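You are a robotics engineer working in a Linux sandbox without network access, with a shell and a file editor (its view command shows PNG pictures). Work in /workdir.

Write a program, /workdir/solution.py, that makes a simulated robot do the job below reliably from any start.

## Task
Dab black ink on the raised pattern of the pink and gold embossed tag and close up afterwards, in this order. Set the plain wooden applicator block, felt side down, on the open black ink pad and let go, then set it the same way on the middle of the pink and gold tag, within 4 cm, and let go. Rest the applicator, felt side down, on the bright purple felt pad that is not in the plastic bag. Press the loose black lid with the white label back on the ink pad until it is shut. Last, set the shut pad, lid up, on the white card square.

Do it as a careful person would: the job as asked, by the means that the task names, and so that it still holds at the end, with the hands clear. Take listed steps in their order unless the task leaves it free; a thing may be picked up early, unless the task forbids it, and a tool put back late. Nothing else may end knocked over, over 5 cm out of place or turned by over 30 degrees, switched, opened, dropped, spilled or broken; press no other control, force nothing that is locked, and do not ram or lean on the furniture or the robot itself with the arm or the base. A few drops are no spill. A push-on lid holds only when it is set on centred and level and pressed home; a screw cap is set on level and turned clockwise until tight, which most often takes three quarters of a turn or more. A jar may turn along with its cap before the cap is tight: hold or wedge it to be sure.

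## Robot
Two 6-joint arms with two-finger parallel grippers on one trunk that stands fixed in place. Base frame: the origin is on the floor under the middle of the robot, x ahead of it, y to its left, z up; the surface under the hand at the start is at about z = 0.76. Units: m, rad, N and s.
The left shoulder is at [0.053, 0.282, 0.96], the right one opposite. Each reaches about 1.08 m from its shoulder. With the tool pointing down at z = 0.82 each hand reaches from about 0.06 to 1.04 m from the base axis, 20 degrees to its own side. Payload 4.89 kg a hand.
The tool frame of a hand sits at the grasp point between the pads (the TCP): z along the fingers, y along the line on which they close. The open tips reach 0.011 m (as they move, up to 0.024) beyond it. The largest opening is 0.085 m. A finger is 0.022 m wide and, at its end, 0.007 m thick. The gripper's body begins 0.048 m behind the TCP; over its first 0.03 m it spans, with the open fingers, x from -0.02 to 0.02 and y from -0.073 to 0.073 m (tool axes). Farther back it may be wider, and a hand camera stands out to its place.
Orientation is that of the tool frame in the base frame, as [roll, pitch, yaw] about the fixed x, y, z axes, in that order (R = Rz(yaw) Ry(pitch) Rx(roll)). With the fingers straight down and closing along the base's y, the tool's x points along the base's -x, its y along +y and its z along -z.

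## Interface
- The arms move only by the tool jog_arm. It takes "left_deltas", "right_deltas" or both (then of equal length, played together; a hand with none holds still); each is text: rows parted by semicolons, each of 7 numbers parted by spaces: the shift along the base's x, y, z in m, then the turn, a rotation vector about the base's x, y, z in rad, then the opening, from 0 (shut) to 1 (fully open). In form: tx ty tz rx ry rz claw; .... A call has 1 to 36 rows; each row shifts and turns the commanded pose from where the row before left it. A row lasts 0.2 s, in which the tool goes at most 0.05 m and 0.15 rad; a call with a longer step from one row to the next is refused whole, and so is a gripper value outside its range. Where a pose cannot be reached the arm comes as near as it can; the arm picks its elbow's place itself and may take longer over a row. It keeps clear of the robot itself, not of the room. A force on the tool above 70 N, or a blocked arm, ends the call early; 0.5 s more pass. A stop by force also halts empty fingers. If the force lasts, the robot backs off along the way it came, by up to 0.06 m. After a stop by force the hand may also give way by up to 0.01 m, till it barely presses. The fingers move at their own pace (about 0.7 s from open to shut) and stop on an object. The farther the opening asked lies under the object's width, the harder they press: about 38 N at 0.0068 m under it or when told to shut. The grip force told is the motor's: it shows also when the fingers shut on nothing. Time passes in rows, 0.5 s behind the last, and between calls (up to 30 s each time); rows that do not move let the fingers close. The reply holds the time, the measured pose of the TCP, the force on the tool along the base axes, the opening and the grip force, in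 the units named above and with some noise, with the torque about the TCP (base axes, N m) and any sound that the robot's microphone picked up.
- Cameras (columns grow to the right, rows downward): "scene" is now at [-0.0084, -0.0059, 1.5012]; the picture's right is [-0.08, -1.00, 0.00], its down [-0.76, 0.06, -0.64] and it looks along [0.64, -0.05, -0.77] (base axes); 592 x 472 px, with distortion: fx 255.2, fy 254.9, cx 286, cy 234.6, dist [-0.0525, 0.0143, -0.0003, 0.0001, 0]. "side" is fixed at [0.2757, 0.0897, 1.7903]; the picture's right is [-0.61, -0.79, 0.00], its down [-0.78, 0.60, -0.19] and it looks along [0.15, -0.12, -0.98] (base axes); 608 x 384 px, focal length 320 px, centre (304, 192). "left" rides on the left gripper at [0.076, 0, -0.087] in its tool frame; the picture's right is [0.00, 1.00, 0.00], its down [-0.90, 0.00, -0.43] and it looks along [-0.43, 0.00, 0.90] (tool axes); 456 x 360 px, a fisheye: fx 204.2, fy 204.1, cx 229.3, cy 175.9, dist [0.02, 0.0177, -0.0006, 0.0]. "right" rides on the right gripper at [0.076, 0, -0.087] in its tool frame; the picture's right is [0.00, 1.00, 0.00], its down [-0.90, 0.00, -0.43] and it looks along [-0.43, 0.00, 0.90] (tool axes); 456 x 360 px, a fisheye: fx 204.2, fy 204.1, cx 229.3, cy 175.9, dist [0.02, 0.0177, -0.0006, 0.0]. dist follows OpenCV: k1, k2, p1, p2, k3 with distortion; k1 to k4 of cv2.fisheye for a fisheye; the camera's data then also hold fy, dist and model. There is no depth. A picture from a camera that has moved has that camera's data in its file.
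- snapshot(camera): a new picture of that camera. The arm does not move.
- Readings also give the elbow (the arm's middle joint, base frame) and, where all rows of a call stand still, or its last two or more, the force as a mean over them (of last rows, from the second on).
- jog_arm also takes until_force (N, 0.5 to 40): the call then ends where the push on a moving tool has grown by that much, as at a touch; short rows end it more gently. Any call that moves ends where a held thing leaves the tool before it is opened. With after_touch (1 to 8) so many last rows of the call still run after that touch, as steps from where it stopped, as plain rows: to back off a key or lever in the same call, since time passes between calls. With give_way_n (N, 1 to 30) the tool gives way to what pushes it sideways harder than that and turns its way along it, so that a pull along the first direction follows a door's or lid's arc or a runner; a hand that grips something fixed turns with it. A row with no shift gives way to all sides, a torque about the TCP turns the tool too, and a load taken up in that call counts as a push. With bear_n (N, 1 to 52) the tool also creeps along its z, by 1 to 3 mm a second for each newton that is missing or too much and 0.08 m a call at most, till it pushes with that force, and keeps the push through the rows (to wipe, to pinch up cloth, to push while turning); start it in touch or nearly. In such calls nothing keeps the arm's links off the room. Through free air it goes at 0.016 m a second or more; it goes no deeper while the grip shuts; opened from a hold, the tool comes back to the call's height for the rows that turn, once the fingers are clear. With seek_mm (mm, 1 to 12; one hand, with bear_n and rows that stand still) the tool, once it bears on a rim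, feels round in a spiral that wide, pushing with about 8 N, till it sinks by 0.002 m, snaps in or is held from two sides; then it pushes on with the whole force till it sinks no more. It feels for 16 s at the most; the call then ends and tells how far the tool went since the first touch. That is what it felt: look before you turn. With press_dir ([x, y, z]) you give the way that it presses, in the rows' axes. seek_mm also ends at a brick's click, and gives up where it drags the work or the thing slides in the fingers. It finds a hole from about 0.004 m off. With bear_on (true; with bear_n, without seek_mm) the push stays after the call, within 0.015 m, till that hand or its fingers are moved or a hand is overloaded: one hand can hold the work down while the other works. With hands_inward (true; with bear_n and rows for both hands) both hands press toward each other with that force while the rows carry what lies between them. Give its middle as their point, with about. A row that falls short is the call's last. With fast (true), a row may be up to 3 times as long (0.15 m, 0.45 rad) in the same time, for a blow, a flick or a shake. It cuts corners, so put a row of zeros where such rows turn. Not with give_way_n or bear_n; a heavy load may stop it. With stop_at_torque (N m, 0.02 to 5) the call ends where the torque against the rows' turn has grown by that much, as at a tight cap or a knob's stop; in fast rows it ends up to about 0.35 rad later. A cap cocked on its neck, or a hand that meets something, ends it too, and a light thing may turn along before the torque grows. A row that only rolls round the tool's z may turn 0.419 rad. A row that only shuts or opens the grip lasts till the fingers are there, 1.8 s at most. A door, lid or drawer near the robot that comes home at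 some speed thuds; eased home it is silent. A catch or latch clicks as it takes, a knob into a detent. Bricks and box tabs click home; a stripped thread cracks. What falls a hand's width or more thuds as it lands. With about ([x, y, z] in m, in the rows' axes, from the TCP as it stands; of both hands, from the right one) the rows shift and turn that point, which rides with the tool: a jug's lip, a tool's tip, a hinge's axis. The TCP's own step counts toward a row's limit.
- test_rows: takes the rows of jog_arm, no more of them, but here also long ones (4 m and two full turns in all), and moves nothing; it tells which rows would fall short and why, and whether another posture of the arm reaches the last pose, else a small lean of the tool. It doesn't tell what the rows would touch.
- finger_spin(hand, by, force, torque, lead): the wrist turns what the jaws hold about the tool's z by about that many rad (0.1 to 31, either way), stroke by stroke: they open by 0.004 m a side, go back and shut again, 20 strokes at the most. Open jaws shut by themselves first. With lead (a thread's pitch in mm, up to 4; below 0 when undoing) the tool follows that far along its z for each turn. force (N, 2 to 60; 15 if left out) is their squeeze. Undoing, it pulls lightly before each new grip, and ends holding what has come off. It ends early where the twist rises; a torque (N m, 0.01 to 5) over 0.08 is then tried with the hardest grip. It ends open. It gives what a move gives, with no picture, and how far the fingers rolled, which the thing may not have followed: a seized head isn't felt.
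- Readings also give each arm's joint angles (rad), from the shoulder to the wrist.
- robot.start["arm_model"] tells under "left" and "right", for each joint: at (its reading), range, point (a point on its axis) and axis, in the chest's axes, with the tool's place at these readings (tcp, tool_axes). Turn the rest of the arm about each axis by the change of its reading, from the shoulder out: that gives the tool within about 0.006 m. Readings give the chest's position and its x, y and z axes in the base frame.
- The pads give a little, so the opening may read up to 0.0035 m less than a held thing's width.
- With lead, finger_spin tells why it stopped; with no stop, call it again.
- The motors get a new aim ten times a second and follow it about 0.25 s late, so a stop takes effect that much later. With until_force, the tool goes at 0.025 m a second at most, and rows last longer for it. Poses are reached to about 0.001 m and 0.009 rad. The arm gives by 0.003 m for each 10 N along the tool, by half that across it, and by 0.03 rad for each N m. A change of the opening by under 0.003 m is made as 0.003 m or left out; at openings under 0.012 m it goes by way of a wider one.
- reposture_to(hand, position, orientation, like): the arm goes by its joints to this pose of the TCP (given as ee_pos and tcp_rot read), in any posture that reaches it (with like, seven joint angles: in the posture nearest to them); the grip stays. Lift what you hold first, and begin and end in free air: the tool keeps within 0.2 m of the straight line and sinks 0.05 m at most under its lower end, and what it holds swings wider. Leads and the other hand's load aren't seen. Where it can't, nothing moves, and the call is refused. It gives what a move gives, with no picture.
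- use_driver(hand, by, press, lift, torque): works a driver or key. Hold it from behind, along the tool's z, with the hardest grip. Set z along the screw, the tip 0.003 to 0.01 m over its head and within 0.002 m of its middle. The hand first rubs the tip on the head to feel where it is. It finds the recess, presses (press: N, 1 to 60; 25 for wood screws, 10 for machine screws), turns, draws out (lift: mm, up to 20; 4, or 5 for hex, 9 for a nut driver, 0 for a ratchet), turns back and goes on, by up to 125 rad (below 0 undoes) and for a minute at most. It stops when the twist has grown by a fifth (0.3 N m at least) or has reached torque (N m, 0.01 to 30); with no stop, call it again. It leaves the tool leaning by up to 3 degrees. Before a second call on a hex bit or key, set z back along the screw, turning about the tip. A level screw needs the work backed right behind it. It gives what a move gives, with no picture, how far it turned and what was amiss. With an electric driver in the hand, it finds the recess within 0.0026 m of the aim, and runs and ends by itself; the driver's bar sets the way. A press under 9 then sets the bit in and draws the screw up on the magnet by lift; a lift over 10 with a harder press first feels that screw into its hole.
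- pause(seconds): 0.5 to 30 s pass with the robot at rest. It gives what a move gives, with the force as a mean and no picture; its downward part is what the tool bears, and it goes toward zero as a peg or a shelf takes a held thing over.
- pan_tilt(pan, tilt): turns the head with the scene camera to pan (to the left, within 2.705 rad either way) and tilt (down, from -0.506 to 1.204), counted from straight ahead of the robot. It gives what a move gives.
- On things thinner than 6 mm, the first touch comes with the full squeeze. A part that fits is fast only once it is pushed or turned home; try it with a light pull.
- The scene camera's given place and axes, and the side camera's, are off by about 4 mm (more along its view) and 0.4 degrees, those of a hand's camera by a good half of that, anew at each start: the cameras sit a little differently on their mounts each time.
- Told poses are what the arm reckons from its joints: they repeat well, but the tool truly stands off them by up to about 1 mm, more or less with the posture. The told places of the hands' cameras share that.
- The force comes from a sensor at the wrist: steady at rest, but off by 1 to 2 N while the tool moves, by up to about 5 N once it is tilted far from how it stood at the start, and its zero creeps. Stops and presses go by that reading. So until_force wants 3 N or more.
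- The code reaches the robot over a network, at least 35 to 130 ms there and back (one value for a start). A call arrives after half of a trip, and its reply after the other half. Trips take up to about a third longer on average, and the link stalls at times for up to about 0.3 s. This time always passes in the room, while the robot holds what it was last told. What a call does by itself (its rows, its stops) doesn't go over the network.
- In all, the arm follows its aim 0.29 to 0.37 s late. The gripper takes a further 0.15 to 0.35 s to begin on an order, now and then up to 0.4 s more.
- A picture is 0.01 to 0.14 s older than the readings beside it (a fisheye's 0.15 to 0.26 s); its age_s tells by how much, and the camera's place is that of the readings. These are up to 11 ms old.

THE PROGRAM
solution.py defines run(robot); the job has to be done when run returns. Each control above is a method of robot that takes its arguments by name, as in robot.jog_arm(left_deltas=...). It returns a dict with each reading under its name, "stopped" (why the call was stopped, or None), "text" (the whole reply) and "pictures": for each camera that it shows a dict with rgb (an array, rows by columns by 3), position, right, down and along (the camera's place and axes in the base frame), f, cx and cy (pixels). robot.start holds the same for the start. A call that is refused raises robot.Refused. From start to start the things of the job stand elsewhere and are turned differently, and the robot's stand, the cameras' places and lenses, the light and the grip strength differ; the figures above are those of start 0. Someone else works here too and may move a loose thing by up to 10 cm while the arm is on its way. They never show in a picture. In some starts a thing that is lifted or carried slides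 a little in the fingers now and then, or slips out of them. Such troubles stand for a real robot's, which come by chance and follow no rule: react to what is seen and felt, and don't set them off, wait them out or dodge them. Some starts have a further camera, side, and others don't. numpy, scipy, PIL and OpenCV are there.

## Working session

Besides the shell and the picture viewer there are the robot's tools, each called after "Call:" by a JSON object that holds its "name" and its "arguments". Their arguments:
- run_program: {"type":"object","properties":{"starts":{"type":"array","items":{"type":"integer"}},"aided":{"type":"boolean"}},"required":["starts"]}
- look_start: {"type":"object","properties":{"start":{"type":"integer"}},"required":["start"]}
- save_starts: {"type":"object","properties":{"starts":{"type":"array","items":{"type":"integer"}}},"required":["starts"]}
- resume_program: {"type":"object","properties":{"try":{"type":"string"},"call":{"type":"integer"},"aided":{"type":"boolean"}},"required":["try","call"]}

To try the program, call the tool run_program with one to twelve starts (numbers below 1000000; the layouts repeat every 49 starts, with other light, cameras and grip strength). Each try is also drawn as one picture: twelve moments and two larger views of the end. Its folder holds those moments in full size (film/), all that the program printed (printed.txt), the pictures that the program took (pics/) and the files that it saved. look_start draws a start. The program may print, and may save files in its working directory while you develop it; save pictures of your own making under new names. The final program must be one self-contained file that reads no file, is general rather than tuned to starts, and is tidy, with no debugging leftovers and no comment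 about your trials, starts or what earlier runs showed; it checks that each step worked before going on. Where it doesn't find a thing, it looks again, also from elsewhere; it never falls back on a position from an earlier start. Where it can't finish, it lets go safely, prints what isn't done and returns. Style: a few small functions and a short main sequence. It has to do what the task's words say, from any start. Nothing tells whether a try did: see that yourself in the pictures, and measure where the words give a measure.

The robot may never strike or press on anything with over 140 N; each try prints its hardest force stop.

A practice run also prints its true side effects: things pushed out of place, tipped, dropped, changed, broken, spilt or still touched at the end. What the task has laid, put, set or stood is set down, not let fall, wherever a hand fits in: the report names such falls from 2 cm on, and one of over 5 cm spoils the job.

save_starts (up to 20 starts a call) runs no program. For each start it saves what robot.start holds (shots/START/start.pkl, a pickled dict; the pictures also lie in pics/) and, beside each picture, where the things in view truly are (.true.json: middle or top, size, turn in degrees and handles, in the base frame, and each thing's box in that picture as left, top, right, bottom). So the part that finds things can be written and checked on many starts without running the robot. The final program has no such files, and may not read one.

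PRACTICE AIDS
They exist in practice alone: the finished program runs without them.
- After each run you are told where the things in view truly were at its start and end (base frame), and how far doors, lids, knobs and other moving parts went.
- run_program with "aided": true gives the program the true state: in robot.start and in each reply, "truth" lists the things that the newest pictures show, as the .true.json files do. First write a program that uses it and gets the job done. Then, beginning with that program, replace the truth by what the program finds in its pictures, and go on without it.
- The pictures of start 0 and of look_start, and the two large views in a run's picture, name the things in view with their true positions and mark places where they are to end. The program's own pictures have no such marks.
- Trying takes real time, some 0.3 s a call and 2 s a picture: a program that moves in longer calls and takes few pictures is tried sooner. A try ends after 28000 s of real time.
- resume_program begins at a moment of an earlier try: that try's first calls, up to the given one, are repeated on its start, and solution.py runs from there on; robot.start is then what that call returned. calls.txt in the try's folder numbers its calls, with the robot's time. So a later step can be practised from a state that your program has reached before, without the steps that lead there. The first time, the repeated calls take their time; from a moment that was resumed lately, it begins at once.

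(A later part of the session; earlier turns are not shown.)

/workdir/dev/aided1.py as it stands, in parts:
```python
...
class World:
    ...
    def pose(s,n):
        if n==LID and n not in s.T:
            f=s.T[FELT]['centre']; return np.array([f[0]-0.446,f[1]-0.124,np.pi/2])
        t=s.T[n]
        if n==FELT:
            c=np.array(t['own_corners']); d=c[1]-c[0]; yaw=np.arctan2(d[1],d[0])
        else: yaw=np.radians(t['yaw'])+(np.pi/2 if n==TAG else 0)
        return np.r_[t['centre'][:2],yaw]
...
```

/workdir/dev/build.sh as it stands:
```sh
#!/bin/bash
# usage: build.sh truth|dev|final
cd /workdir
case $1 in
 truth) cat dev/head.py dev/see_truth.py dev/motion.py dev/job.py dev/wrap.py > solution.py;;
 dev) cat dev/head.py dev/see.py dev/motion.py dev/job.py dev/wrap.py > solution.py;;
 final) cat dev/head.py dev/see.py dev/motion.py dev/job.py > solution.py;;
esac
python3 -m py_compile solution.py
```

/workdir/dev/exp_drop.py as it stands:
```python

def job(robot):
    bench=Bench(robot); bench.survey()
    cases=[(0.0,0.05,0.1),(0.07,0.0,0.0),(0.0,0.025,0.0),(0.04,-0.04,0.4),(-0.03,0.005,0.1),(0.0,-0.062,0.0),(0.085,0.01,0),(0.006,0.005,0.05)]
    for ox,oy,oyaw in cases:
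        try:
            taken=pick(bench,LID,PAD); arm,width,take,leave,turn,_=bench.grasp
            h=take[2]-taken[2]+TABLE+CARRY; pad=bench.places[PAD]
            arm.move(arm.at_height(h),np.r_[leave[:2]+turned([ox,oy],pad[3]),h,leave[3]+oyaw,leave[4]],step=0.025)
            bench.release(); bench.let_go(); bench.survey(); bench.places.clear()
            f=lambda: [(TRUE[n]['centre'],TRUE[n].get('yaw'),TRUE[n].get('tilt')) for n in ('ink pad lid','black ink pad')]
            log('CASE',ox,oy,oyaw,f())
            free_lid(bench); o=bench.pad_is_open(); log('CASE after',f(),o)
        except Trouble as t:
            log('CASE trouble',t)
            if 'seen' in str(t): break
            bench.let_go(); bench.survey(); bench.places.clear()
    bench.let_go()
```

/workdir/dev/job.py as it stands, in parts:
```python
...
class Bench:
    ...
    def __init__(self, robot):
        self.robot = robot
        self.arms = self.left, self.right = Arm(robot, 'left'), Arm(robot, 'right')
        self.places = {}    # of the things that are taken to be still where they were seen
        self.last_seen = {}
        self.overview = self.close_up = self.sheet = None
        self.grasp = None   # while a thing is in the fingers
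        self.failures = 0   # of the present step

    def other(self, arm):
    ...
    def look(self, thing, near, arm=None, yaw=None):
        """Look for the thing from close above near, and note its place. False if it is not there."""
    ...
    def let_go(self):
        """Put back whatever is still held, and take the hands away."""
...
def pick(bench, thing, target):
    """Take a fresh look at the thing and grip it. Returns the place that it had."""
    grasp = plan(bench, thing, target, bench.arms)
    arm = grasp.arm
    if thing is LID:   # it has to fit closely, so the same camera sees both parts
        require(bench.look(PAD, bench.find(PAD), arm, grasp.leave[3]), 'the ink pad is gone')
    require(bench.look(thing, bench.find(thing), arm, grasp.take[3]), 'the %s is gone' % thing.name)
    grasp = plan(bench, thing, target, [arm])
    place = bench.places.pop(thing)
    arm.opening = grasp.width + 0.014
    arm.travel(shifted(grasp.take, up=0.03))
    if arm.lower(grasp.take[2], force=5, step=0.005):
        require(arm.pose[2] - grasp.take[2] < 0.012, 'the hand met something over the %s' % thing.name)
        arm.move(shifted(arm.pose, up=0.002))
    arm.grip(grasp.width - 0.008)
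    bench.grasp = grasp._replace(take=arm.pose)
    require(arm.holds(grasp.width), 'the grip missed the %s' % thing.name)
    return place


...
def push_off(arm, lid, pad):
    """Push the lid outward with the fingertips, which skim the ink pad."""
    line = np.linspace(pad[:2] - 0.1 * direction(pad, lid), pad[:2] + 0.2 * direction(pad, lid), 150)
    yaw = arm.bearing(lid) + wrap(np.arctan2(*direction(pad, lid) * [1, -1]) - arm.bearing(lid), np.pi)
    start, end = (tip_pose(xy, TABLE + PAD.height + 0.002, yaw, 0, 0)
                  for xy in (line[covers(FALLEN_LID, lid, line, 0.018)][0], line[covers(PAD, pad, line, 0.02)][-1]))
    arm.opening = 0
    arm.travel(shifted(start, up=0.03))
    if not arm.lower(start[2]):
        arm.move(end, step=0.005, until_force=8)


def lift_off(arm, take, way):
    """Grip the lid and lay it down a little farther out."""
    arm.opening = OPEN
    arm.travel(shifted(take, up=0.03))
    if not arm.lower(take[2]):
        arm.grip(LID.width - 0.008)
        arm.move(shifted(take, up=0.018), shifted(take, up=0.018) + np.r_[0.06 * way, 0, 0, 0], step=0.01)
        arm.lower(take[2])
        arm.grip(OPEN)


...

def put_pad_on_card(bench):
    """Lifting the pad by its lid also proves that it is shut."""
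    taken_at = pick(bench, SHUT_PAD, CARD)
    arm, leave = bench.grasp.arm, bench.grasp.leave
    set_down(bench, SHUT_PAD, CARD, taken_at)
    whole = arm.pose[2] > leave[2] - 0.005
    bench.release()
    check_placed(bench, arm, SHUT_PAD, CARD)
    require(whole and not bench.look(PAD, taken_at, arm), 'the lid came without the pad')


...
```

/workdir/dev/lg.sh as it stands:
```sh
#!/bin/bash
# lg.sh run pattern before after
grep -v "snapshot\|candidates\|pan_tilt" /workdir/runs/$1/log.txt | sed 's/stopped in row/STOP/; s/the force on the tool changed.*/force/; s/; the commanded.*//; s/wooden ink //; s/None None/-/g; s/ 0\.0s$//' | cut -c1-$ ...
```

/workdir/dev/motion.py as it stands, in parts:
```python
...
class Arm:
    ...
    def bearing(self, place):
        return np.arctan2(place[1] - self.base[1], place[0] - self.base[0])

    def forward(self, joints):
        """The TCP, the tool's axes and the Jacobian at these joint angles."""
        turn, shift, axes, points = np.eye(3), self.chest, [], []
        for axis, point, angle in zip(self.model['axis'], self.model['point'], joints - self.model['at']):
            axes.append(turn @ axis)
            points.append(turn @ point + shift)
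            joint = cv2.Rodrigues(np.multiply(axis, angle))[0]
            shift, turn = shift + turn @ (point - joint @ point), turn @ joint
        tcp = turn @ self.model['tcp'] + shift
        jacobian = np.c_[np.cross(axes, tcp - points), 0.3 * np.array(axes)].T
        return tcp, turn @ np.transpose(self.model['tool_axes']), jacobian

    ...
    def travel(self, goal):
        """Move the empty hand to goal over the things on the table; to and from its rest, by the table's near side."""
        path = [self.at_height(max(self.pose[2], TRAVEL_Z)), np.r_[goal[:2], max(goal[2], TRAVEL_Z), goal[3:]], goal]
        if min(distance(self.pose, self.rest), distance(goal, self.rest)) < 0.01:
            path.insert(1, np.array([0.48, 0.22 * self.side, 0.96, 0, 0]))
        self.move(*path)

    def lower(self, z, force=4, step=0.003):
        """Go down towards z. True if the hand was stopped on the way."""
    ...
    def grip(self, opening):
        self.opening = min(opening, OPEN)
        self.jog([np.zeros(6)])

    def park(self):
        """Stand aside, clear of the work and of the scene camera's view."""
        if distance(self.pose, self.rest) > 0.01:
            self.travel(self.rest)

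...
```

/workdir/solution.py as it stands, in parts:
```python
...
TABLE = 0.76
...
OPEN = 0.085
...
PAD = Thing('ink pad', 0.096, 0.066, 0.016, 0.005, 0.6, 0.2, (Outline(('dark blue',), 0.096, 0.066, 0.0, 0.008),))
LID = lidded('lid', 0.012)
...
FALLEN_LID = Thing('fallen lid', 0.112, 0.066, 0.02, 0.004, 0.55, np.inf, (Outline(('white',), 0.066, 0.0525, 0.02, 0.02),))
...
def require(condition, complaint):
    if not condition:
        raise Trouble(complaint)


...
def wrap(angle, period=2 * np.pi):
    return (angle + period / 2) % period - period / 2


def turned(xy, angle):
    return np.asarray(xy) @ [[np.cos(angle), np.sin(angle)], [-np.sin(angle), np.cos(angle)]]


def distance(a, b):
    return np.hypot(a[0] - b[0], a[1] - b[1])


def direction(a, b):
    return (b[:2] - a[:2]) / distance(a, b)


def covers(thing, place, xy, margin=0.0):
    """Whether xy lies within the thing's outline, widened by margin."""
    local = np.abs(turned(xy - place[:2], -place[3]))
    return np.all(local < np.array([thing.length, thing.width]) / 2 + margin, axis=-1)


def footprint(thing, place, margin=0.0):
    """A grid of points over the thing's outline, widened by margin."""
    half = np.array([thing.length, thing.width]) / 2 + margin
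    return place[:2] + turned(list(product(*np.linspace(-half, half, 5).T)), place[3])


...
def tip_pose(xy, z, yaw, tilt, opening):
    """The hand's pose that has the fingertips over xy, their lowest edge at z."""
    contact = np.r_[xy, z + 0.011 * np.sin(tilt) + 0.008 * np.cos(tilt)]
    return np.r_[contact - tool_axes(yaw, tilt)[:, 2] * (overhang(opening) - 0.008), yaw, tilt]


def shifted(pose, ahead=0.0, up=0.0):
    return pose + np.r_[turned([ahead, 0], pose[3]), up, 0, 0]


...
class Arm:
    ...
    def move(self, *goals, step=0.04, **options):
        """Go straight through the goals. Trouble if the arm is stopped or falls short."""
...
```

```bash
cd /workdir; grep -n "CASE\|PRINT" runs/033_start148/log.txt | cut -c1-220; W=150 dev/lg.sh 033_start148 "CASE 0" 0 22 | head -70
```

```text
34:CASE 0.0 0.05 0.1 [([0.553, -0.272, 0.775], 166.0, 15), ([0.572, -0.227, 0.768], -23.0, 0)]
77:CASE after [([0.545, -0.294, 0.766], 161.0, 0), ([0.572, -0.228, 0.768], -23.0, 0)] True
112:CASE 0.07 0.0 0.0 [([0.507, -0.201, 0.775], 158.0, 10), ([0.57, -0.232, 0.768], -23.0, 0)]
141:CASE after [([0.454, -0.181, 0.766], 160.0, 0), ([0.57, -0.232, 0.768], -23.0, 0)] True
169:CASE 0.0 0.025 0.0 [([0.558, -0.262, 0.775], 158.0, 15), ([0.57, -0.232, 0.768], -23.0, 0)]
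198:CASE after [([0.528, -0.314, 0.77], 157.0, 7), ([0.556, -0.255, 0.768], -23.0, 0)] False
275:CASE trouble the ink pad is not to be seen
CASE 0.0 0.05 0.1 [([0.553, -0.272, 0.775], 166.0, 15), ([0.572, -0.227, 0.768], -23.0, 0)]
22 r 15  t 50.7 [0.5872, -0.2197, 0.8797] [20.6 -0. ] [-0.7, 0.4, -0.1] 0.0851
   recognise fallen lid [0.5427, -0.2742, 0.76, 2.8753] true [0.553, -0.272, 0.76, 2.897] err 10.5 mm -1.3 deg 0.5s
24 r 4  t 52.7 [0.562, -0.2679, 0.8798] [16.6  0.1] [-0.5, -0.3, 0.0] 0.0851
   recognise fallen lid [0.5431, -0.2721, 0.76, 2.8783] true [0.553, -0.272, 0.76, 2.897] err 9.9 mm -1.1 deg 0.5s
26 r 9  t 56.8 [0.5679, -0.2276, 0.8324] [-29.7  -0.1] [0.3, -0.1, 0.3] 0.0
27 r 11 4 t 59.7 [0.5683, -0.2273, 0.8024] [-29.7  -0.1] [-0.2, -0.3, 0.1] 0.0
28 r 11 8 t 62.6 [0.5428, -0.2728, 0.8029] [-29.7  -0.1] [0.3, 0.6, -0.3] 0.0
   MOVED ink pad lid [0.553, -0.272, 0.775] 166.0 -> [0.546, -0.294, 0.77] 162.0 6 None
29 r 10  t 65.3 [0.5879, -0.2196, 0.8799] [20.8  0.2] [0.1, -0.5, 0.1] 0.0851
   recognise ink pad [0.5699, -0.2293, 0.76, 2.7365] true [0.572, -0.228, 0.76, -0.401] err 2.5 mm -0.2 deg 0.3s
31 r 3  t 66.9 [0.5889, -0.2222, 0.8801] [20.7  0.2] [-0.2, 0.1, -0.3] 0.0851
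   recognise fallen lid [0.5319, -0.2855, 0.776, 2.8079] true [0.546, -0.294, 0.76, 2.827] err 16.4 mm -1.1 deg 0.5s
33 r 4  t 68.9 [0.5516, -0.2797, 0.8798] [15.8 -0. ] [0.1, -0.3, -0.3] 0.0851
   recognise fallen lid [0.5353, -0.2931, 0.76, 2.8061] true [0.546, -0.294, 0.76, 2.827] err 10.8 mm -1.2 deg 0.5s
35 r 9  t 73.0 [0.5593, -0.2492, 0.8323] [-28.4  -0.1] [0.1, 0.1, -0.1] 0.0
36 r 11 4 t 75.9 [0.5588, -0.249, 0.8024] [-28.4  -0.1] [0.1, 0.3, 0.0] 0.0
37 r 7 8 t 78.0 [0.545, -0.2761, 0.8025] [-28.4   0. ] [0.0, 0.3, -0.5] 0.0
38 r 10  t 80.7 [0.5889, -0.2222, 0.8798] [20.6 -0.1] [-0.2, -0.5, -0.2] 0.0851
   recognise ink pad [0.5694, -0.229, 0.76, 2.738] true [0.572, -0.228, 0.76, -0.401] err 2.8 mm -0.1 deg 0.3s
40 r 3  t 82.3 [0.5877, -0.2222, 0.88] [20.5  0. ] [-0.2, -0.3, 0.0] 0.0851
   recognise fallen lid [0.5319, -0.2853, 0.776, 2.8061] true [0.546, -0.294, 0.76, 2.827] err 16.6 mm -1.2 deg 0.5s
42 r 4  t 84.4 [0.551, -0.2793, 0.8796] [16.  0.] [-0.2, -0.1, -0.3] 0.0851
--
CASE 0.07 0.0 0.0 [([0.507, -0.201, 0.775], 158.0, 10), ([0.57, -0.232, 0.768], -23.0, 0)]
73 r 15  t 155.2 [0.588, -0.2205, 0.8799] [20.6  0.1] [-0.5, -0.3, -0.4] 0.0851
   recognise fallen lid [0.497, -0.1983, 0.76, 2.8019] true [0.507, -0.201, 0.76, 2.758] err 10.3 mm 2.5 deg 0.5s
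75 r 4  t 157.2 [0.515, -0.1895, 0.8797] [26.8 -0. ] [-0.2, -0.2, -0.2] 0.0851
   recognise fallen lid [0.4985, -0.1994, 0.76, 2.7873] true [0.507, -0.201, 0.76, 2.758] err 8.7 mm 1.7 deg 0.5s
77 r 9  t 160.2 [0.4751, -0.19, 0.8109] [-20.4   0.1] [-0.2, 0.6, 0.1] 0.0851
78 r 11 4 t 163.1 [0.4751, -0.1902, 0.781] [-20.3   0.2] [-0.8, 0.3, -0.2] 0.0851
79 r 1  t 165.2 [0.4751, -0.1902, 0.7809] [-20.3   0.2] [0.0, 0.2, -0.2] 0.0659
80 r 9  t 167.7 [0.4194, -0.1681, 0.7983] [-20.3   0.2] [0.3, 0.4, -0.6] 0.0659
   MOVED ink pad lid [0.508, -0.202, 0.776] 159.0 -> [0.452, -0.18, 0.793] 159.0 10 None
81 r 7 4 t 169.8 [0.4198, -0.1679, 0.7808] [-20.3   0.2] [-0.6, 0.5, 0.5] 0.0659
   MOVED ink pad lid [0.452, -0.18, 0.793] 159.0 -> [0.453, -0.18, 0.776] 159.0 10 None
82 r 1  t 171.3 [0.4198, -0.1679, 0.7808] [-20.3   0.2] [-0.4, 0.4, 0.5] 0.0851
   MOVED ink pad lid [0.453, -0.18, 0.776] 159.0 -> [0.454, -0.181, 0.766] 160.0 0 None
83 r 10  t 174.0 [0.5884, -0.2206, 0.8797] [20.4 -0. ] [0.0, 0.3, -0.3] 0.0851
   recognise ink pad [0.5677, -0.2336, 0.76, 2.7371] true [0.57, -0.232, 0.76, -0.401] err 2.8 mm -0.2 deg 0.3s
85 r 3  t 175.6 [0.5866, -0.2265, 0.8799] [20.3  0.1] [-0.3, 0.7, -0.5] 0.0851
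   recognise fallen lid [0.4477, -0.188, 0.776, 2.7951] true [0.454, -0.181, 0.76, 2.793] err 9.4 mm 0.1 deg 0.6s
87 r 6  t 178.1 [0.4647, -0.1772, 0.8803] [30.6  0. ] [0.0, 0.2, -0.5] 0.0851
   recognise fallen lid [0.4431, -0.1807, 0.76, 2.7832] true [0.454, -0.181, 0.76, 2.793] err 10.9 mm -0.5 deg 0.5s
89 r 6  t 181.0 [0.587, -0.2269, 0.8799] [20.2  0.2] [-0.6, 0.4, -0.6] 0.0851
   recognise ink pad [0.5674, -0.2334, 0.76, 2.7413] true [0.57, -0.232, 0.76, -0.401] err 2.9 mm 0.1 deg 0.3s
CASE after [([0.454, -0.181, 0.766], 160.0, 0), ([0.57, -0.232, 0.768], -23.0, 0)] True
--
CASE 0.0 0.025 0.0 [([0.558, -0.262, 0.775], 158.0, 15), ([0.57, -0.232, 0.768], -23.0, 0)]
108 r 15  t 216.0 [0.5861, -0.2247, 0.88] [20.3  0.1] [-0.3, 0.3, 0.1] 0.0851
   recognise fallen lid [0.5481, -0.2618, 0.76, 2.7507] true [0.558, -0.262, 0.76, 2.758] err 9.9 mm -0.4 deg 0.5s
110 r 3  t 217.8 [0.5672, -0.255, 0.8803] [18.1  0.1] [0.1, 0.3, -0.6] 0.0851
   recognise fallen lid [0.5484, -0.2608, 0.76, 2.7423] true [0.558, -0.262, 0.76, 2.758] err 9.7 mm -0.9 deg 0.5s
112 r 10  t 221.9 [0.5759, -0.2185, 0.8323] [-33.4  -0. ] [-0.2, 0.5, -0.1] 0.0
113 r 11 4 t 224.8 [0.576, -0.2184, 0.8023] [-33.4   0.1] [0.2, 0.0, 0.0] 0.0
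114 r 14 8 t 228.3 [0.5386, -0.2761, 0.8032] [-33.4   0.1] [0.1, 0.9, 2.2] 0.0
   MOVED black ink pad [0.57, -0.232, 0.768] -23.0 -> [0.556, -0.255, 0.768] -23.0 0 None
   MOVED ink pad lid [0.558, -0.262, 0.775] 158.0 -> [0.528, -0.314, 0.77] 157.0 7 None
115 r 10  t 231.0 [0.586, -0.2245, 0.8798] [20.3 -0.2] [-0.4, -0.2, -0.1] 0.0848
   recognise ink pad None true [0.556, -0.255, 0.76, -0.401]  0.3s
117 r 3  t 232.6 [0.586, -0.2246, 0.8799] [20.2 -0.1] [-0.1, -0.4, -0.1] 0.0848
   recognise fallen lid [0.5177, -0.3129, 0.76, 2.7263] true [0.528, -0.314, 0.76, 2.74] err 10.4 mm -0.8 deg 0.5s
119 r 5  t 234.9 [0.5369, -0.3078, 0.8803] [13.1  0.1] [-0.1, 0.5, -0.6] 0.0848
   recognise fallen lid [0.5176, -0.3129, 0.76, 2.724] true [0.528, -0.314, 0.76, 2.74] err 10.4 mm -0.9 deg 0.5s
121 r 5  t 237.5 [0.5861, -0.2248, 0.88] [20.2 -0.2] [-0.5, 0.1, 0.2] 0.0848
   recognise ink pad None true [0.556, -0.255, 0.76, -0.401]  0.3s
123 r 15  t 241.6 [0.3599, -0.519, 1.0002] [-0.2  0.1] [-0.3, 0.1, -0.3] 0.0848
124 l 23  t 246.9 [0.9521, 0.248, 0.88] [-11.    6.6] [-0.2, 0.5, -1.1] 0.0851
   recognise ink pad None true [0.556, -0.255, 0.76, -0.401]  0.3s
CASE after [([0.528, -0.314, 0.77], 157.0, 7), ([0.556, -0.255, 0.768], -23.0, 0)] False
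```

```bash
cd /workdir/dev; python3 - <<'E'
s=open('job.py').read()
s=s.replace("line[covers(PAD, pad, line, 0.02)][-1]","line[covers(PAD, pad, line, 0.03)][-1]")
s=s.replace("TABLE + PAD.height + 0.002, yaw","TABLE + PAD.height + 0.0015, yaw")
s=s.replace("arm.move(end, step=0.005, until_force=8)","arm.move(end, step=0.03)")
open('job.py','w').write(s)
s=open('exp_drop.py').read()
s=s.replace("cases=[(0.0,0.05,0.1),(0.07,0.0,0.0),(0.0,0.025,0.0),","cases=[(0.0,0.025,0.0),")
s=s.replace("(0.006,0.005,0.05)]","(0.025,0.0,0.0),(0.05,0.03,-0.3),(0.0,0.05,0.1),(0.006,0.005,0.05)]")
open('exp_drop.py','w').write(s)
E
cd /workdir; dev/build.sh dev; cat dev/exp_drop.py >> solution.py; python3 -m py_compile solution.py
```

```text
(no output)
```

Call:
{"name": "run_program", "arguments": {"starts": [148], "aided": true}}

```text
start 148: the program ran to its end; ended at 412 s after 203 calls; force stops 0; side effects: none; picture: runs/034_start148/film.png
truly, at the start (base frame, m): wooden ink applicator middle [0.937, 0.068, 0.773], turned 156.0 degrees; black ink pad middle [0.572, -0.227, 0.768], turned -23.0 degrees; inked embossed tag middle [0.352, 0.228, 0.761], turned -79.0 degrees; purple felt pad middle [0.866, 0.124, 0.761], its own corners [[0.841, 0.131, 0.761], [0.866, 0.103, 0.761], [0.886, 0.113, 0.761], [0.868, 0.147, 0.761]], 100% lying open; white mount board square middle [0.318, -0.231, 0.761], turned -133.0 degrees; press lever middle [0.818, -0.385, 0.997], turned to -0.0 degrees (shut 0.0, open 80.0); upper die middle [0.762, -0.385, 0.848], slid to -0.0 (shut 0.0, open 0.038); embossing press middle [0.77, -0.385, 0.837], turned -90.0 degrees; smooth foil tag middle [0.78, -0.211, 0.761], turned -94.0 degrees; stained craft sheet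 middle [0.698, 0.125, 0.76], its own corners [[0.552, 0.226, 0.76], [0.566, 0.006, 0.76], [0.844, 0.024, 0.76], [0.83, 0.244, 0.76]], 100% lying open; fluted lid middle [0.621, 0.339, 0.78], turned -120.0 degrees; embossed silver tag middle [0.755, -0.099, 0.761], turned -82.0 degrees; speckled grey felt pad middle [0.776, 0.245, 0.762], its own corners [[0.753, 0.261, 0.761], [0.754, 0.232, 0.762], [0.798, 0.23, 0.762], [0.798, 0.258, 0.761]], 100% lying open; black felt pad middle [0.794, 0.208, 0.762], its own corners [[0.775, 0.223, 0.762], [0.775, 0.195, 0.762], [0.811, 0.192, 0.762], [0.817, 0.222, 0.762]], 100% lying open; green felt pad middle [0.744, 0.335, 0.77], its own corners [[0.723, 0.345, 0.766], [0.739, 0.313, 0.771], [0.764, 0.323, 0.774], [0.751, 0.357, 0.77]], 100% lying open; tan felt pad middle [0.74, 0.337, 0.767], its own corners [[0.722, 0.353, 0.763], [0.734, 0.316, 0.768], [0.757, 0.323, 0.771], [0.749, 0.359, 0.766]], 100% lying open
truly, at the end (base frame, m): wooden ink applicator middle [0.937, 0.068, 0.773], turned 156.0 degrees; black ink pad middle [0.578, -0.224, 0.768], turned -27.0 degrees; inked embossed tag middle [0.352, 0.228, 0.761], turned -79.0 degrees; purple felt pad middle [0.866, 0.124, 0.761], its own corners [[0.841, 0.131, 0.761], [0.866, 0.103, 0.761], [0.886, 0.113, 0.761], [0.868, 0.147, 0.761]], 100% lying open; white mount board square middle [0.318, -0.231, 0.761], turned -133.0 degrees; fluted lid middle [0.621, 0.339, 0.78], turned -120.0 degrees; embossing powder jar middle [0.621, 0.339, 0.771], turned -120.0 degrees; foil tape roll middle [0.706, 0.397, 0.768], turned -90.0 degrees
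truly, parts that move: press lever turns from 0 (shut) to 80 (open) degrees: -0 at the start, -0 to -0 on the way, -0 at the end; upper die slides from 0 (shut) to 38 (open) mm: -0 at the start, -0 to -0 on the way, -0 at the end; heat tool switch slides from 0 (shut) to 10 (open) mm: 0 at the start, 0 to 0 on the way, 0 at the end
```

```bash
cd /workdir; grep -n "CASE\|PRINT" runs/034_start148/log.txt | cut -c1-220
```

```text
34:CASE 0.0 0.025 0.0 [([0.557, -0.255, 0.775], 153.0, 15), ([0.572, -0.227, 0.768], -23.0, 0)]
76:CASE after [([0.532, -0.29, 0.766], 151.0, 0), ([0.572, -0.227, 0.768], -22.0, 0)] True
97:CASE trouble the grip missed the lid
135:CASE -0.03 0.005 0.1 [([0.613, -0.237, 0.776], 164.0, 10), ([0.578, -0.223, 0.768], -27.0, 0)]
189:CASE after [([0.666, -0.251, 0.772], 164.0, 6), ([0.578, -0.224, 0.768], -27.0, 0)] False
302:CASE trouble the ink pad is not to be seen
```

```bash
cd /workdir; sed -n '60,190p' runs/034_start148/log.txt | grep -v "snapshot\|candidates\|pan_tilt" | sed 's/stopped in row/STOP/; s/the force on the tool changed.*/force/; s/; the commanded.*//' | cut -c1-140 | grep -v "^[0-9]* [lr] [0-9]*  t.*0.08[45][0-9]$" | head -80
```

```text
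   recognise fallen lid [0.5197, -0.2798, 0.776, 2.6292] true [0.532, -0.29, 0.76, 2.635] err 16.0 mm -0.4 deg 0.5s
   recognise fallen lid [0.5205, -0.288, 0.76, 2.6321] true [0.532, -0.29, 0.76, 2.635] err 11.7 mm -0.2 deg 0.5s
44 r 11  t 86.8 [0.5532, -0.2476, 0.8317] [-39.6  -0.2] [0.4, -0.2, 0.4] 0.0
45 r 11 4 t 89.7 [0.5537, -0.2474, 0.8022] [-39.6  -0.1] [-0.1, 0.6, 0.4] 0.0
46 r 2  t 90.8 [0.5282, -0.2786, 0.8024] [-39.6  -0.1] [-0.1, -0.2, -0.1] 0.0
   recognise ink pad [0.5694, -0.2285, 0.76, 2.745] true [0.572, -0.227, 0.76, -0.384] err 3.0 mm -0.7 deg 0.2s
   recognise ink pad [0.5693, -0.2285, 0.76, 2.7447] true [0.572, -0.227, 0.76, -0.384] err 3.1 mm -0.7 deg 0.2s
CASE after [([0.532, -0.29, 0.766], 151.0, 0), ([0.572, -0.227, 0.768], -22.0, 0)] True
   recognise lid [0.5296, -0.2923, 0.76, 2.634] true [0.532, -0.29, 0.76, 2.635] err 3.3 mm -0.1 deg 2.0s
   recognise lid [0.5301, -0.2909, 0.76, 2.6345] true [0.532, -0.29, 0.76, 2.635] err 2.1 mm -0.1 deg 2.0s
   PLAN lid ink pad right 0.066 [ 0.53  -0.291  0.78  -0.507  0.   ] [ 0.569 -0.228  0.796 -0.397  0.   ] 0.0 None 5.6s
   recognise ink pad [0.5688, -0.2274, 0.76, 2.7485] true [0.572, -0.227, 0.76, -0.384] err 3.2 mm -0.5 deg 0.3s
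   recognise lid [0.5297, -0.2903, 0.76, 2.6337] true [0.532, -0.29, 0.76, 2.635] err 2.3 mm -0.1 deg 2.0s
   PLAN lid ink pad right 0.066 [ 0.53  -0.29   0.78  -0.508  0.   ] [ 0.569 -0.227  0.796 -0.393  0.   ] 0.0 None 0.0s
59 r 4  t 112.3 [0.5299, -0.2901, 0.8109] [-29.1   0.1] [-0.1, 0.0, 0.3] 0.0803
60 r 7 5 t 114.8 [0.5297, -0.2899, 0.783] [-29.1   0.1] [-0.5, -0.8, 2.4] 0.0803 STOP 7 (right hand): force
61 r 1  t 115.9 [0.5297, -0.29, 0.7841] [-29.1   0.1] [0.0, -0.2, 0.3] 0.0803
62 r 1  t 118.2 [0.5306, -0.2906, 0.7906] [-28.9   0.3] [-3.1, -3.1, 14.7] 0.0589
   MOVED black ink pad [0.572, -0.227, 0.768] -22.0 -> [0.572, -0.232, 0.768] -26.0 0 None
CASE trouble the grip missed the lid
63 r 1  t 121.0 [0.5308, -0.2909, 0.7923] [-29.1   0.2] [-0.4, 0.3, -0.8] 0.08
   MOVED black ink pad [0.572, -0.232, 0.768] -26.0 -> [0.578, -0.223, 0.768] -27.0 0 None
   MOVED ink pad lid [0.533, -0.288, 0.767] 152.0 -> [0.536, -0.283, 0.766] 152.0 0 None
64 r 2  t 122.1 [0.5296, -0.2899, 0.8245] [-29.1  -0. ] [0.1, -0.1, -0.1] 0.08
65 r 16  t 126.0 [0.3596, -0.5192, 0.9992] [ 0.2 -0.1] [0.4, 0.1, -0.3] 0.08
   recognise lid [0.5349, -0.2848, 0.76, 2.6477] true [0.536, -0.283, 0.76, 2.653] err 2.1 mm -0.3 deg 1.4s
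   recognise ink pad [0.5755, -0.2248, 0.76, 2.673] true [0.578, -0.223, 0.76, -0.471] err 3.1 mm 0.2 deg 0.2s
   PLAN lid ink pad right 0.066 [ 0.535 -0.285  0.78  -0.494  0.   ] [ 0.576 -0.225  0.796 -0.469  0.   ] 0.0 None 3.5s
   recognise ink pad [0.5753, -0.2233, 0.76, 2.6759] true [0.578, -0.223, 0.76, -0.471] err 2.7 mm 0.3 deg 0.2s
   recognise lid [0.5342, -0.2829, 0.76, 2.6486] true [0.536, -0.283, 0.76, 2.653] err 1.8 mm -0.2 deg 1.7s
   PLAN lid ink pad right 0.066 [ 0.534 -0.283  0.78  -0.493  0.   ] [ 0.575 -0.223  0.796 -0.466  0.   ] 0.0 None 0.0s
76 r 4  t 143.6 [0.5336, -0.2828, 0.8101] [-28.3  -0.1] [-0.8, -0.1, 0.1] 0.08
77 r 7 5 t 146.0 [0.5346, -0.2826, 0.7832] [-28.3  -0. ] [-0.5, -0.3, 1.1] 0.08 STOP 7 (right hand): force
78 r 1  t 146.9 [0.5339, -0.2826, 0.7851] [-28.3  -0. ] [-0.2, -0.3, -0.4] 0.08
79 r 1  t 149.0 [0.5339, -0.2825, 0.7853] [-28.3  -0. ] [-0.2, 0.0, -0.5] 0.0659
80 r 6  t 150.9 [0.5995, -0.2404, 0.8193] [-21.   -0.2] [-0.9, -0.2, -0.5] 0.0659
   MOVED ink pad lid [0.536, -0.283, 0.766] 152.0 -> [0.602, -0.241, 0.8] 159.0 0 None
81 r 1  t 152.1 [0.5994, -0.2405, 0.8202] [-21.   -0.2] [-0.7, -0.1, -0.1] 0.0803
   MOVED ink pad lid [0.602, -0.241, 0.8] 159.0 -> [0.613, -0.237, 0.776] 164.0 10 None
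82 r 2  t 153.2 [0.5998, -0.2416, 0.8603] [-21.   -0.2] [-0.9, 0.3, 0.0] 0.0803
83 r 15  t 156.9 [0.3598, -0.519, 0.9995] [-0.   0.1] [-0.6, 0.8, -0.4] 0.0803
CASE -0.03 0.005 0.1 [([0.613, -0.237, 0.776], 164.0, 10), ([0.578, -0.223, 0.768], -27.0, 0)]
   recognise fallen lid [0.607, -0.2364, 0.76, 2.8206] true [0.613, -0.237, 0.76, 2.862] err 6.0 mm -2.4 deg 0.5s
   recognise fallen lid [0.6044, -0.235, 0.76, 2.8508] true [0.613, -0.237, 0.76, 2.862] err 8.9 mm -0.7 deg 0.5s
91 r 11 4 t 169.8 [0.6286, -0.2423, 0.7798] [-16.5  -0. ] [-0.1, 0.5, -0.1] 0.0851
92 r 1  t 172.0 [0.6286, -0.2423, 0.7801] [-16.5  -0. ] [-0.1, 0.1, 0.2] 0.0664
93 r 8  t 174.3 [0.6799, -0.2598, 0.8016] [-17.7  -0.5] [-15.3, 14.7, 9.3] 0.0664
   MOVED ink pad lid [0.612, -0.237, 0.776] 164.0 -> [0.664, -0.255, 0.798] 163.0 11 None
94 r 7 4 t 175.4 [0.6801, -0.2595, 0.8014] [-17.8  -0.5] [-1.4, 2.1, 0.1] 0.0664 STOP 3 (right hand): force
   MOVED ink pad lid [0.664, -0.254, 0.798] 163.0 -> [0.666, -0.251, 0.772] 164.0 6 None
   recognise ink pad None true [0.578, -0.224, 0.76, -0.471]  0.3s
   recognise fallen lid None true [0.666, -0.251, 0.76, 2.862]  0.6s
   recognise fallen lid [0.6562, -0.2508, 0.76, 2.8581] true [0.666, -0.251, 0.76, 2.862] err 9.8 mm -0.2 deg 0.5s
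   recognise fallen lid [0.6557, -0.2495, 0.76, 2.8394] true [0.666, -0.251, 0.76, 2.862] err 10.4 mm -1.3 deg 0.5s
105 r 11 4 t 189.7 [0.6758, -0.2523, 0.8004] [-18.2  -0.5] [-0.3, 0.3, 0.6] 0.0851 STOP 6 (right hand): force
   recognise ink pad None true [0.578, -0.224, 0.76, -0.471]  0.4s
   recognise fallen lid None true [0.666, -0.251, 0.76, 2.862]  0.7s
   recognise fallen lid [0.656, -0.2507, 0.76, 2.8599] true [0.666, -0.251, 0.76, 2.862] err 10.0 mm -0.1 deg 0.5s
   recognise fallen lid [0.6558, -0.2497, 0.76, 2.8415] true [0.666, -0.251, 0.76, 2.862] err 10.3 mm -1.2 deg 0.6s
115 r 11 4 t 202.7 [0.6763, -0.2526, 0.8005] [-18.2  -0.7] [-0.6, 0.7, 1.1] 0.0851 STOP 6 (right hand): force
   recognise ink pad None true [0.578, -0.224, 0.76, -0.471]  0.4s
   recognise ink pad None true [0.578, -0.224, 0.76, -0.471]  0.3s
   recognise ink pad None true [0.578, -0.224, 0.76, -0.471]  0.2s
CASE after [([0.666, -0.251, 0.772], 164.0, 6), ([0.578, -0.224, 0.768], -27.0, 0)] False
```

View /workdir/runs/034_start148/film.png

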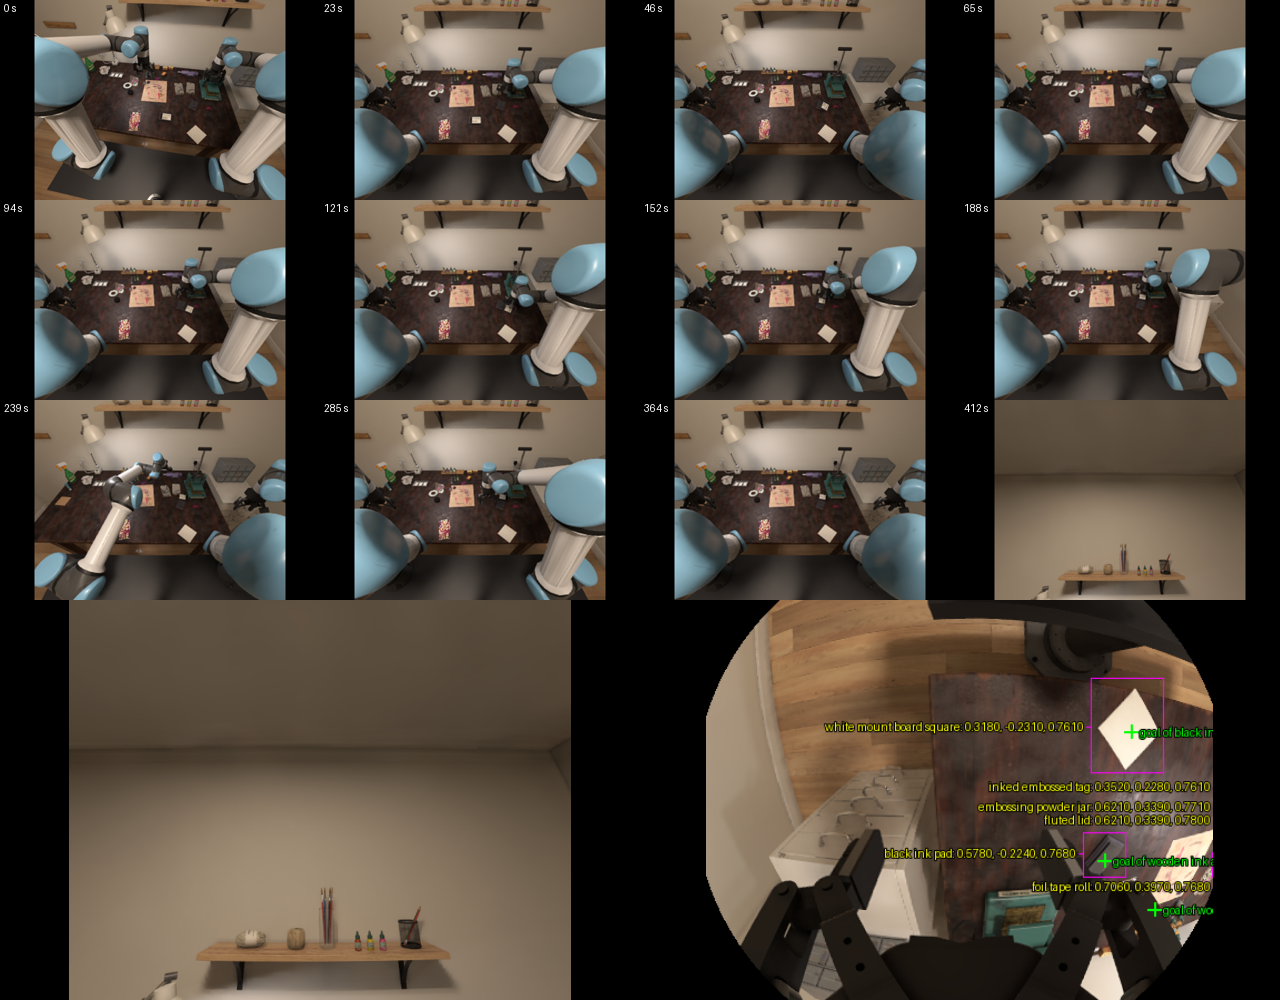

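```bash
cd /workdir/dev; python3 - <<'E'
s=open('job.py').read()
a=s.index('def lift_off'); b=s.index('def put_pad_on_card')
s=s[:a]+'''def carry_back(bench, lid, end):
    """Grip the lid by this end and lay it where it was taken from."""
    arm = bench.last_grasp.arm
    take = tip_pose(end, TABLE + 0.003, arm.facing(lid, lid[3]), 0, LID.width)
    arm.opening = OPEN
    arm.travel(shifted(take, up=0.03))
    if not arm.lower(take[2]):
        arm.grip(LID.width - 0.008)
        bench.grasp = bench.last_grasp
        bench.let_go()


def free_lid(bench):
    """If the lid has fallen on or against the ink pad, get it clear: by its outer end, where the fingers have room."""
    for _ in range(3):
        arm, pad = bench.last_grasp.arm, bench.last_seen[PAD]
        if not any(bench.look(FALLEN_LID, pad[:2] + turned([far, 0], arm.bearing(pad)), arm) for far in (0, 0.08)):
            return
        lid = bench.places.pop(FALLEN_LID)
        if distance(lid, pad) < 0.012 or not covers(PAD, pad, footprint(FALLEN_LID, lid), 0.015).any():
            return
        end = max(lid[:2] + turned([[0.025, 0], [-0.025, 0]], lid[3]), key=lambda xy: distance(xy, pad))
        if covers(PAD, pad, end + turned([[0, 0.046], [0, -0.046]], lid[3]), 0.012).any():
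            push_off(arm, lid, pad)
        else:
            carry_back(bench, lid, end)
        bench.look(PAD, pad, arm)


'''+s[b:]
s=s.replace("yaw = arm.bearing(lid) + wrap(np.arctan2(*direction(pad, lid) * [1, -1]) - arm.bearing(lid), np.pi)","yaw = arm.facing(lid, np.arctan2(*direction(pad, lid) * [1, -1]))")
s=s.replace("bench.grasp = grasp._replace(take=arm.pose)","bench.grasp = bench.last_grasp = grasp._replace(take=arm.pose)")
s=s.replace("""        self.grasp = None   # while a thing is in the fingers
""","""        self.grasp = None   # while a thing is in the fingers
        self.last_grasp = None
""")
open('job.py','w').write(s)
m=open('motion.py').read()
m=m.replace('''    def forward(''','''    def facing(self, place, yaw):
        """This yaw or its opposite, whichever twists the wrist less at this place."""
        return self.bearing(place) + wrap(yaw - self.bearing(place), np.pi)

    def forward(''')
open('motion.py','w').write(m)
s=open('exp_drop.py').read()
s=s.replace("cases=[(0.0,0.025,0.0),(0.04,-0.04,0.4),(-0.03,0.005,0.1),","cases=[(-0.03,0.005,0.1),(0.04,-0.04,0.4),")
open('exp_drop.py','w').write(s)
E
cd /workdir; dev/build.sh dev; cat dev/exp_drop.py >> solution.py; python3 -m py_compile solution.py
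```

```text
(no output)
```

Call:
{"name": "run_program", "arguments": {"starts": [148], "aided": true}}

```text
start 148: the program ran to its end; ended at 355 s after 176 calls; force stops 0; side effects: none; picture: runs/035_start148/film.png
truly, at the start (base frame, m): wooden ink applicator middle [0.937, 0.068, 0.773], turned 156.0 degrees; black ink pad middle [0.572, -0.227, 0.768], turned -23.0 degrees; inked embossed tag middle [0.352, 0.228, 0.761], turned -79.0 degrees; purple felt pad middle [0.866, 0.124, 0.761], its own corners [[0.841, 0.131, 0.761], [0.866, 0.103, 0.761], [0.886, 0.113, 0.761], [0.868, 0.147, 0.761]], 100% lying open; white mount board square middle [0.318, -0.231, 0.761], turned -133.0 degrees; press lever middle [0.818, -0.385, 0.997], turned to -0.0 degrees (shut 0.0, open 80.0); upper die middle [0.762, -0.385, 0.848], slid to -0.0 (shut 0.0, open 0.038); embossing press middle [0.77, -0.385, 0.837], turned -90.0 degrees; smooth foil tag middle [0.78, -0.211, 0.761], turned -94.0 degrees; stained craft sheet middle [0.698, 0.125, 0.76], its own corners [[0.552, 0.226, 0.76], [0.566, 0.006, 0.76], [0.844, 0.024, 0.76], [0.83, 0.244, 0.76]], 100% lying open; fluted lid middle [0.621, 0.339, 0.78], turned -120.0 degrees; embossed silver tag middle [0.755, -0.099, 0.761], turned -82.0 degrees; speckled grey felt pad middle [0.776, 0.245, 0.762], its own corners [[0.753, 0.261, 0.761], [0.754, 0.232, 0.762], [0.798, 0.23, 0.762], [0.798, 0.258, 0.761]], 100% lying open; black felt pad middle [0.794, 0.208, 0.762], its own corners [[0.775, 0.223, 0.762], [0.775, 0.195, 0.762], [0.811, 0.192, 0.762], [0.817, 0.222, 0.762]], 100% lying open; green felt pad middle [0.744, 0.335, 0.77], its own corners [[0.723, 0.345, 0.766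], [0.739, 0.313, 0.771], [0.764, 0.323, 0.774], [0.751, 0.357, 0.77]], 100% lying open; tan felt pad middle [0.74, 0.337, 0.767], its own corners [[0.722, 0.353, 0.763], [0.734, 0.316, 0.768], [0.757, 0.323, 0.771], [0.749, 0.359, 0.766]], 100% lying open
truly, at the end (base frame, m): wooden ink applicator middle [0.937, 0.068, 0.773], turned 156.0 degrees; black ink pad middle [0.574, -0.227, 0.768], turned -22.0 degrees; inked embossed tag middle [0.352, 0.228, 0.761], turned -79.0 degrees; purple felt pad middle [0.866, 0.124, 0.761], its own corners [[0.841, 0.131, 0.761], [0.866, 0.103, 0.761], [0.886, 0.113, 0.761], [0.868, 0.147, 0.761]], 100% lying open; white mount board square middle [0.318, -0.231, 0.761], turned -133.0 degrees; fluted lid middle [0.621, 0.339, 0.78], turned -120.0 degrees; embossing powder jar middle [0.621, 0.339, 0.771], turned -120.0 degrees; foil tape roll middle [0.706, 0.397, 0.768], turned -90.0 degrees; upper die middle [0.762, -0.385, 0.848], slid to -0.0 (shut 0.0, open 0.038)
truly, parts that move: press lever turns from 0 (shut) to 80 (open) degrees: -0 at the start, -0 to -0 on the way, -0 at the end; upper die slides from 0 (shut) to 38 (open) mm: -0 at the start, -0 to -0 on the way, -0 at the end; heat tool switch slides from 0 (shut) to 10 (open) mm: 0 at the start, 0 to 0 on the way, 0 at the end
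```

```bash
cd /workdir; grep -n "CASE\|PRINT" runs/035_start148/log.txt | cut -c1-220
```

```text
34:CASE -0.03 0.005 0.1 [([0.604, -0.234, 0.777], 165.0, 11), ([0.572, -0.227, 0.768], -23.0, 0)]
81:CASE after [([0.676, -0.251, 0.766], 168.0, 0), ([0.574, -0.227, 0.768], -22.0, 0)] True
138:CASE trouble the hand met something over the lid
161:CASE trouble the hand met something over the lid
184:CASE trouble the hand met something over the lid
207:CASE trouble the hand met something over the lid
230:CASE trouble the hand met something over the lid
257:CASE trouble the hand met something over the lid
280:CASE trouble the hand met something over the lid
```

```bash
cd /workdir; sed -n '34,138p' runs/035_start148/log.txt | grep -v "snapshot\|candidates\|pan_tilt" | sed 's/stopped in row/STOP/; s/the force on the tool changed.*/force/; s/; the commanded.*//' | cut -c1-170 | grep -v "^[0-9]* [lr] [0-9]*  t.*0.08[45][0-9]$" | grep -v "recognise ink" | head -60; grep -n "PLAN" runs/035_start148/log.txt | head -3
```

```text
CASE -0.03 0.005 0.1 [([0.604, -0.234, 0.777], 165.0, 11), ([0.572, -0.227, 0.768], -23.0, 0)]
   recognise fallen lid [0.5981, -0.2335, 0.76, 2.8444] true [0.604, -0.234, 0.76, 2.88] err 5.9 mm -2.0 deg 0.5s
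   recognise fallen lid [0.5959, -0.2328, 0.76, 2.8665] true [0.604, -0.234, 0.76, 2.88] err 8.2 mm -0.8 deg 0.5s
26 r 11  t 55.4 [0.5243, -0.2174, 0.8322] [78.   0.1] [0.2, 0.1, 0.3] 0.0
27 r 11 4 t 58.3 [0.5241, -0.2175, 0.8015] [78.   0.1] [-0.2, -0.1, 0.2] 0.0
28 r 5  t 60.0 [0.6465, -0.2429, 0.8019] [78.   0.1] [-0.9, -0.1, -0.1] 0.0
   MOVED ink pad lid [0.604, -0.234, 0.777] 165.0 -> [0.676, -0.251, 0.766] 168.0 0 None
   MOVED smooth foil tag [0.78, -0.211, 0.761] -94.0 -> [0.809, -0.207, 0.761] -88.0 0 None
   recognise fallen lid None true [0.676, -0.251, 0.76, 2.932]  0.5s
   recognise fallen lid [0.6638, -0.2505, 0.76, 2.9354] true [0.676, -0.251, 0.76, 2.932] err 12.2 mm 0.2 deg 0.4s
   recognise fallen lid [0.6634, -0.2511, 0.76, 2.9353] true [0.676, -0.251, 0.76, 2.932] err 12.6 mm 0.2 deg 0.4s
38 r 11 4 t 72.9 [0.6885, -0.2563, 0.8006] [-11.8   0.1] [0.7, 0.0, 0.7] 0.0851 STOP 7 (right hand): force
   recognise fallen lid None true [0.676, -0.251, 0.76, 2.932]  0.6s
   recognise fallen lid [0.6632, -0.2505, 0.76, 2.9363] true [0.676, -0.251, 0.76, 2.932] err 12.8 mm 0.2 deg 0.4s
   recognise fallen lid [0.6635, -0.2513, 0.76, 2.9373] true [0.676, -0.251, 0.76, 2.932] err 12.5 mm 0.3 deg 0.4s
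48 r 11 4 t 85.3 [0.6885, -0.2563, 0.8007] [-11.6  -0.1] [-0.2, 0.8, 0.3] 0.0851 STOP 6 (right hand): force
CASE after [([0.676, -0.251, 0.766], 168.0, 0), ([0.574, -0.227, 0.768], -22.0, 0)] True
   recognise lid None true [0.676, -0.251, 0.76, 2.932]  1.7s
   recognise lid None true [0.676, -0.251, 0.76, 2.932]  1.6s
   recognise lid None true [0.676, -0.251, 0.76, 2.932]  1.6s
   recognise lid None true [0.676, -0.251, 0.76, 2.932]  1.7s
   recognise lid None true [0.676, -0.251, 0.76, 2.932]  1.7s
   recognise lid None true [0.676, -0.251, 0.76, 2.932]  1.7s
   recognise lid None true [0.676, -0.251, 0.76, 2.932]  1.7s
   recognise lid None true [0.676, -0.251, 0.76, 2.932]  1.6s
   recognise lid None true [0.676, -0.251, 0.76, 2.932]  1.6s
   recognise lid None true [0.676, -0.251, 0.76, 2.932]  1.5s
   recognise lid None true [0.676, -0.251, 0.76, 2.932]  1.6s
   recognise lid [0.6751, -0.254, 0.76, 2.9337] true [0.676, -0.251, 0.76, 2.932] err 3.1 mm 0.1 deg 1.4s
   recognise lid [0.6738, -0.2517, 0.76, 2.9337] true [0.676, -0.251, 0.76, 2.932] err 2.3 mm 0.1 deg 1.5s
   PLAN lid ink pad right 0.066 [ 0.674 -0.252  0.78  -0.208  0.   ] [ 0.571 -0.229  0.796 -0.389  0.   ] 0.0 None 22.5s
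   recognise lid [0.6731, -0.2514, 0.76, 2.9349] true [0.676, -0.251, 0.76, 2.932] err 2.9 mm 0.2 deg 1.4s
   PLAN lid ink pad right 0.066 [ 0.673 -0.251  0.78  -0.207  0.   ] [ 0.571 -0.227  0.796 -0.387  0.   ] 0.0 None 0.0s
89 r 4  t 185.4 [0.6734, -0.2511, 0.8108] [-12.  -0.] [-0.1, 0.5, -0.1] 0.0803
90 r 7 5 t 187.1 [0.6736, -0.2507, 0.7967] [-12.  -0.] [-0.2, 0.8, 0.9] 0.0803 STOP 6 (right hand): force
CASE trouble the hand met something over the lid
14:   PLAN lid ink pad right 0.066 [4.18e-01 1.00e-03 7.80e-01 1.57e+00 0.00e+00] [ 0.569 -0.229  0.796 -0.399  0.   ] 0.0 None 3.5s
21:   PLAN lid ink pad right 0.066 [ 0.42  -0.002  0.78   1.569  0.   ] [ 0.569 -0.227  0.796 -0.39   0.   ] 0.0 None 0.0s
128:   PLAN lid ink pad right 0.066 [ 0.674 -0.252  0.78  -0.208  0.   ] [ 0.571 -0.229  0.796 -0.389  0.   ] 0.0 None 22.5s
```

```bash
cd /workdir/dev; python3 - <<'E'
s=open('job.py').read()
a=s.index('def carry_back'); b=s.index('def put_pad_on_card')
s=s[:a]+'''def free_lid(bench):
    """If the lid has fallen on or against the ink pad, take it back by its outer end or, with no room for that, push it off."""
    for _ in range(3):
        arm, pad = bench.last_grasp.arm, bench.last_seen[PAD]
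        if not any(bench.look(FALLEN_LID, pad[:2] + turned([far, 0], arm.bearing(pad)), arm) for far in (0, 0.08)):
            return
        lid = bench.places.pop(FALLEN_LID)
        if distance(lid, pad) < 0.012 or not covers(PAD, pad, footprint(FALLEN_LID, lid), 0.015).any():
            return
        end = max(lid[:2] + turned([[0.025, 0], [-0.025, 0]], lid[3]), key=lambda xy: distance(xy, pad))
        if arm.close_on(tip_pose(end, TABLE + 0.003, arm.facing(lid, lid[3]), 0, LID.width), LID.width):
            bench.grasp = bench.last_grasp
            bench.let_go()
        else:
            push_off(arm, lid, pad)
        bench.look(PAD, pad, arm)


'''+s[b:]
a=s.index("    arm.opening = grasp.width + 0.014"); b=s.index("    bench.grasp = bench.last_grasp = ")
s=s[:a]+"    require(arm.close_on(grasp.take, grasp.width), 'the hand met something over the %s' % thing.name)\n"+s[b:]
open('job.py','w').write(s)
m=open('motion.py').read()
m=m.replace('''    def park(''','''    def close_on(self, take, width):
        """Come down around a thing of this width and grip. False if something is well in the fingers' way."""
        self.opening = width + 0.014
        self.travel(shifted(take, up=0.03))
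        if self.lower(take[2], force=5, step=0.005):
            if self.pose[2] - take[2] > 0.01:
                return False
            self.move(shifted(self.pose, up=0.003))
        self.grip(width - 0.008)
        return True

    def park(''')
open('motion.py','w').write(m)
E
cd /workdir; dev/build.sh dev; cat dev/exp_drop.py >> solution.py; python3 -m py_compile solution.py; grep -h " 5 t .*stopped" runs/02[2345]_start*/log.txt | cut -c1-120 | head -20
```

```text
(no output)
```

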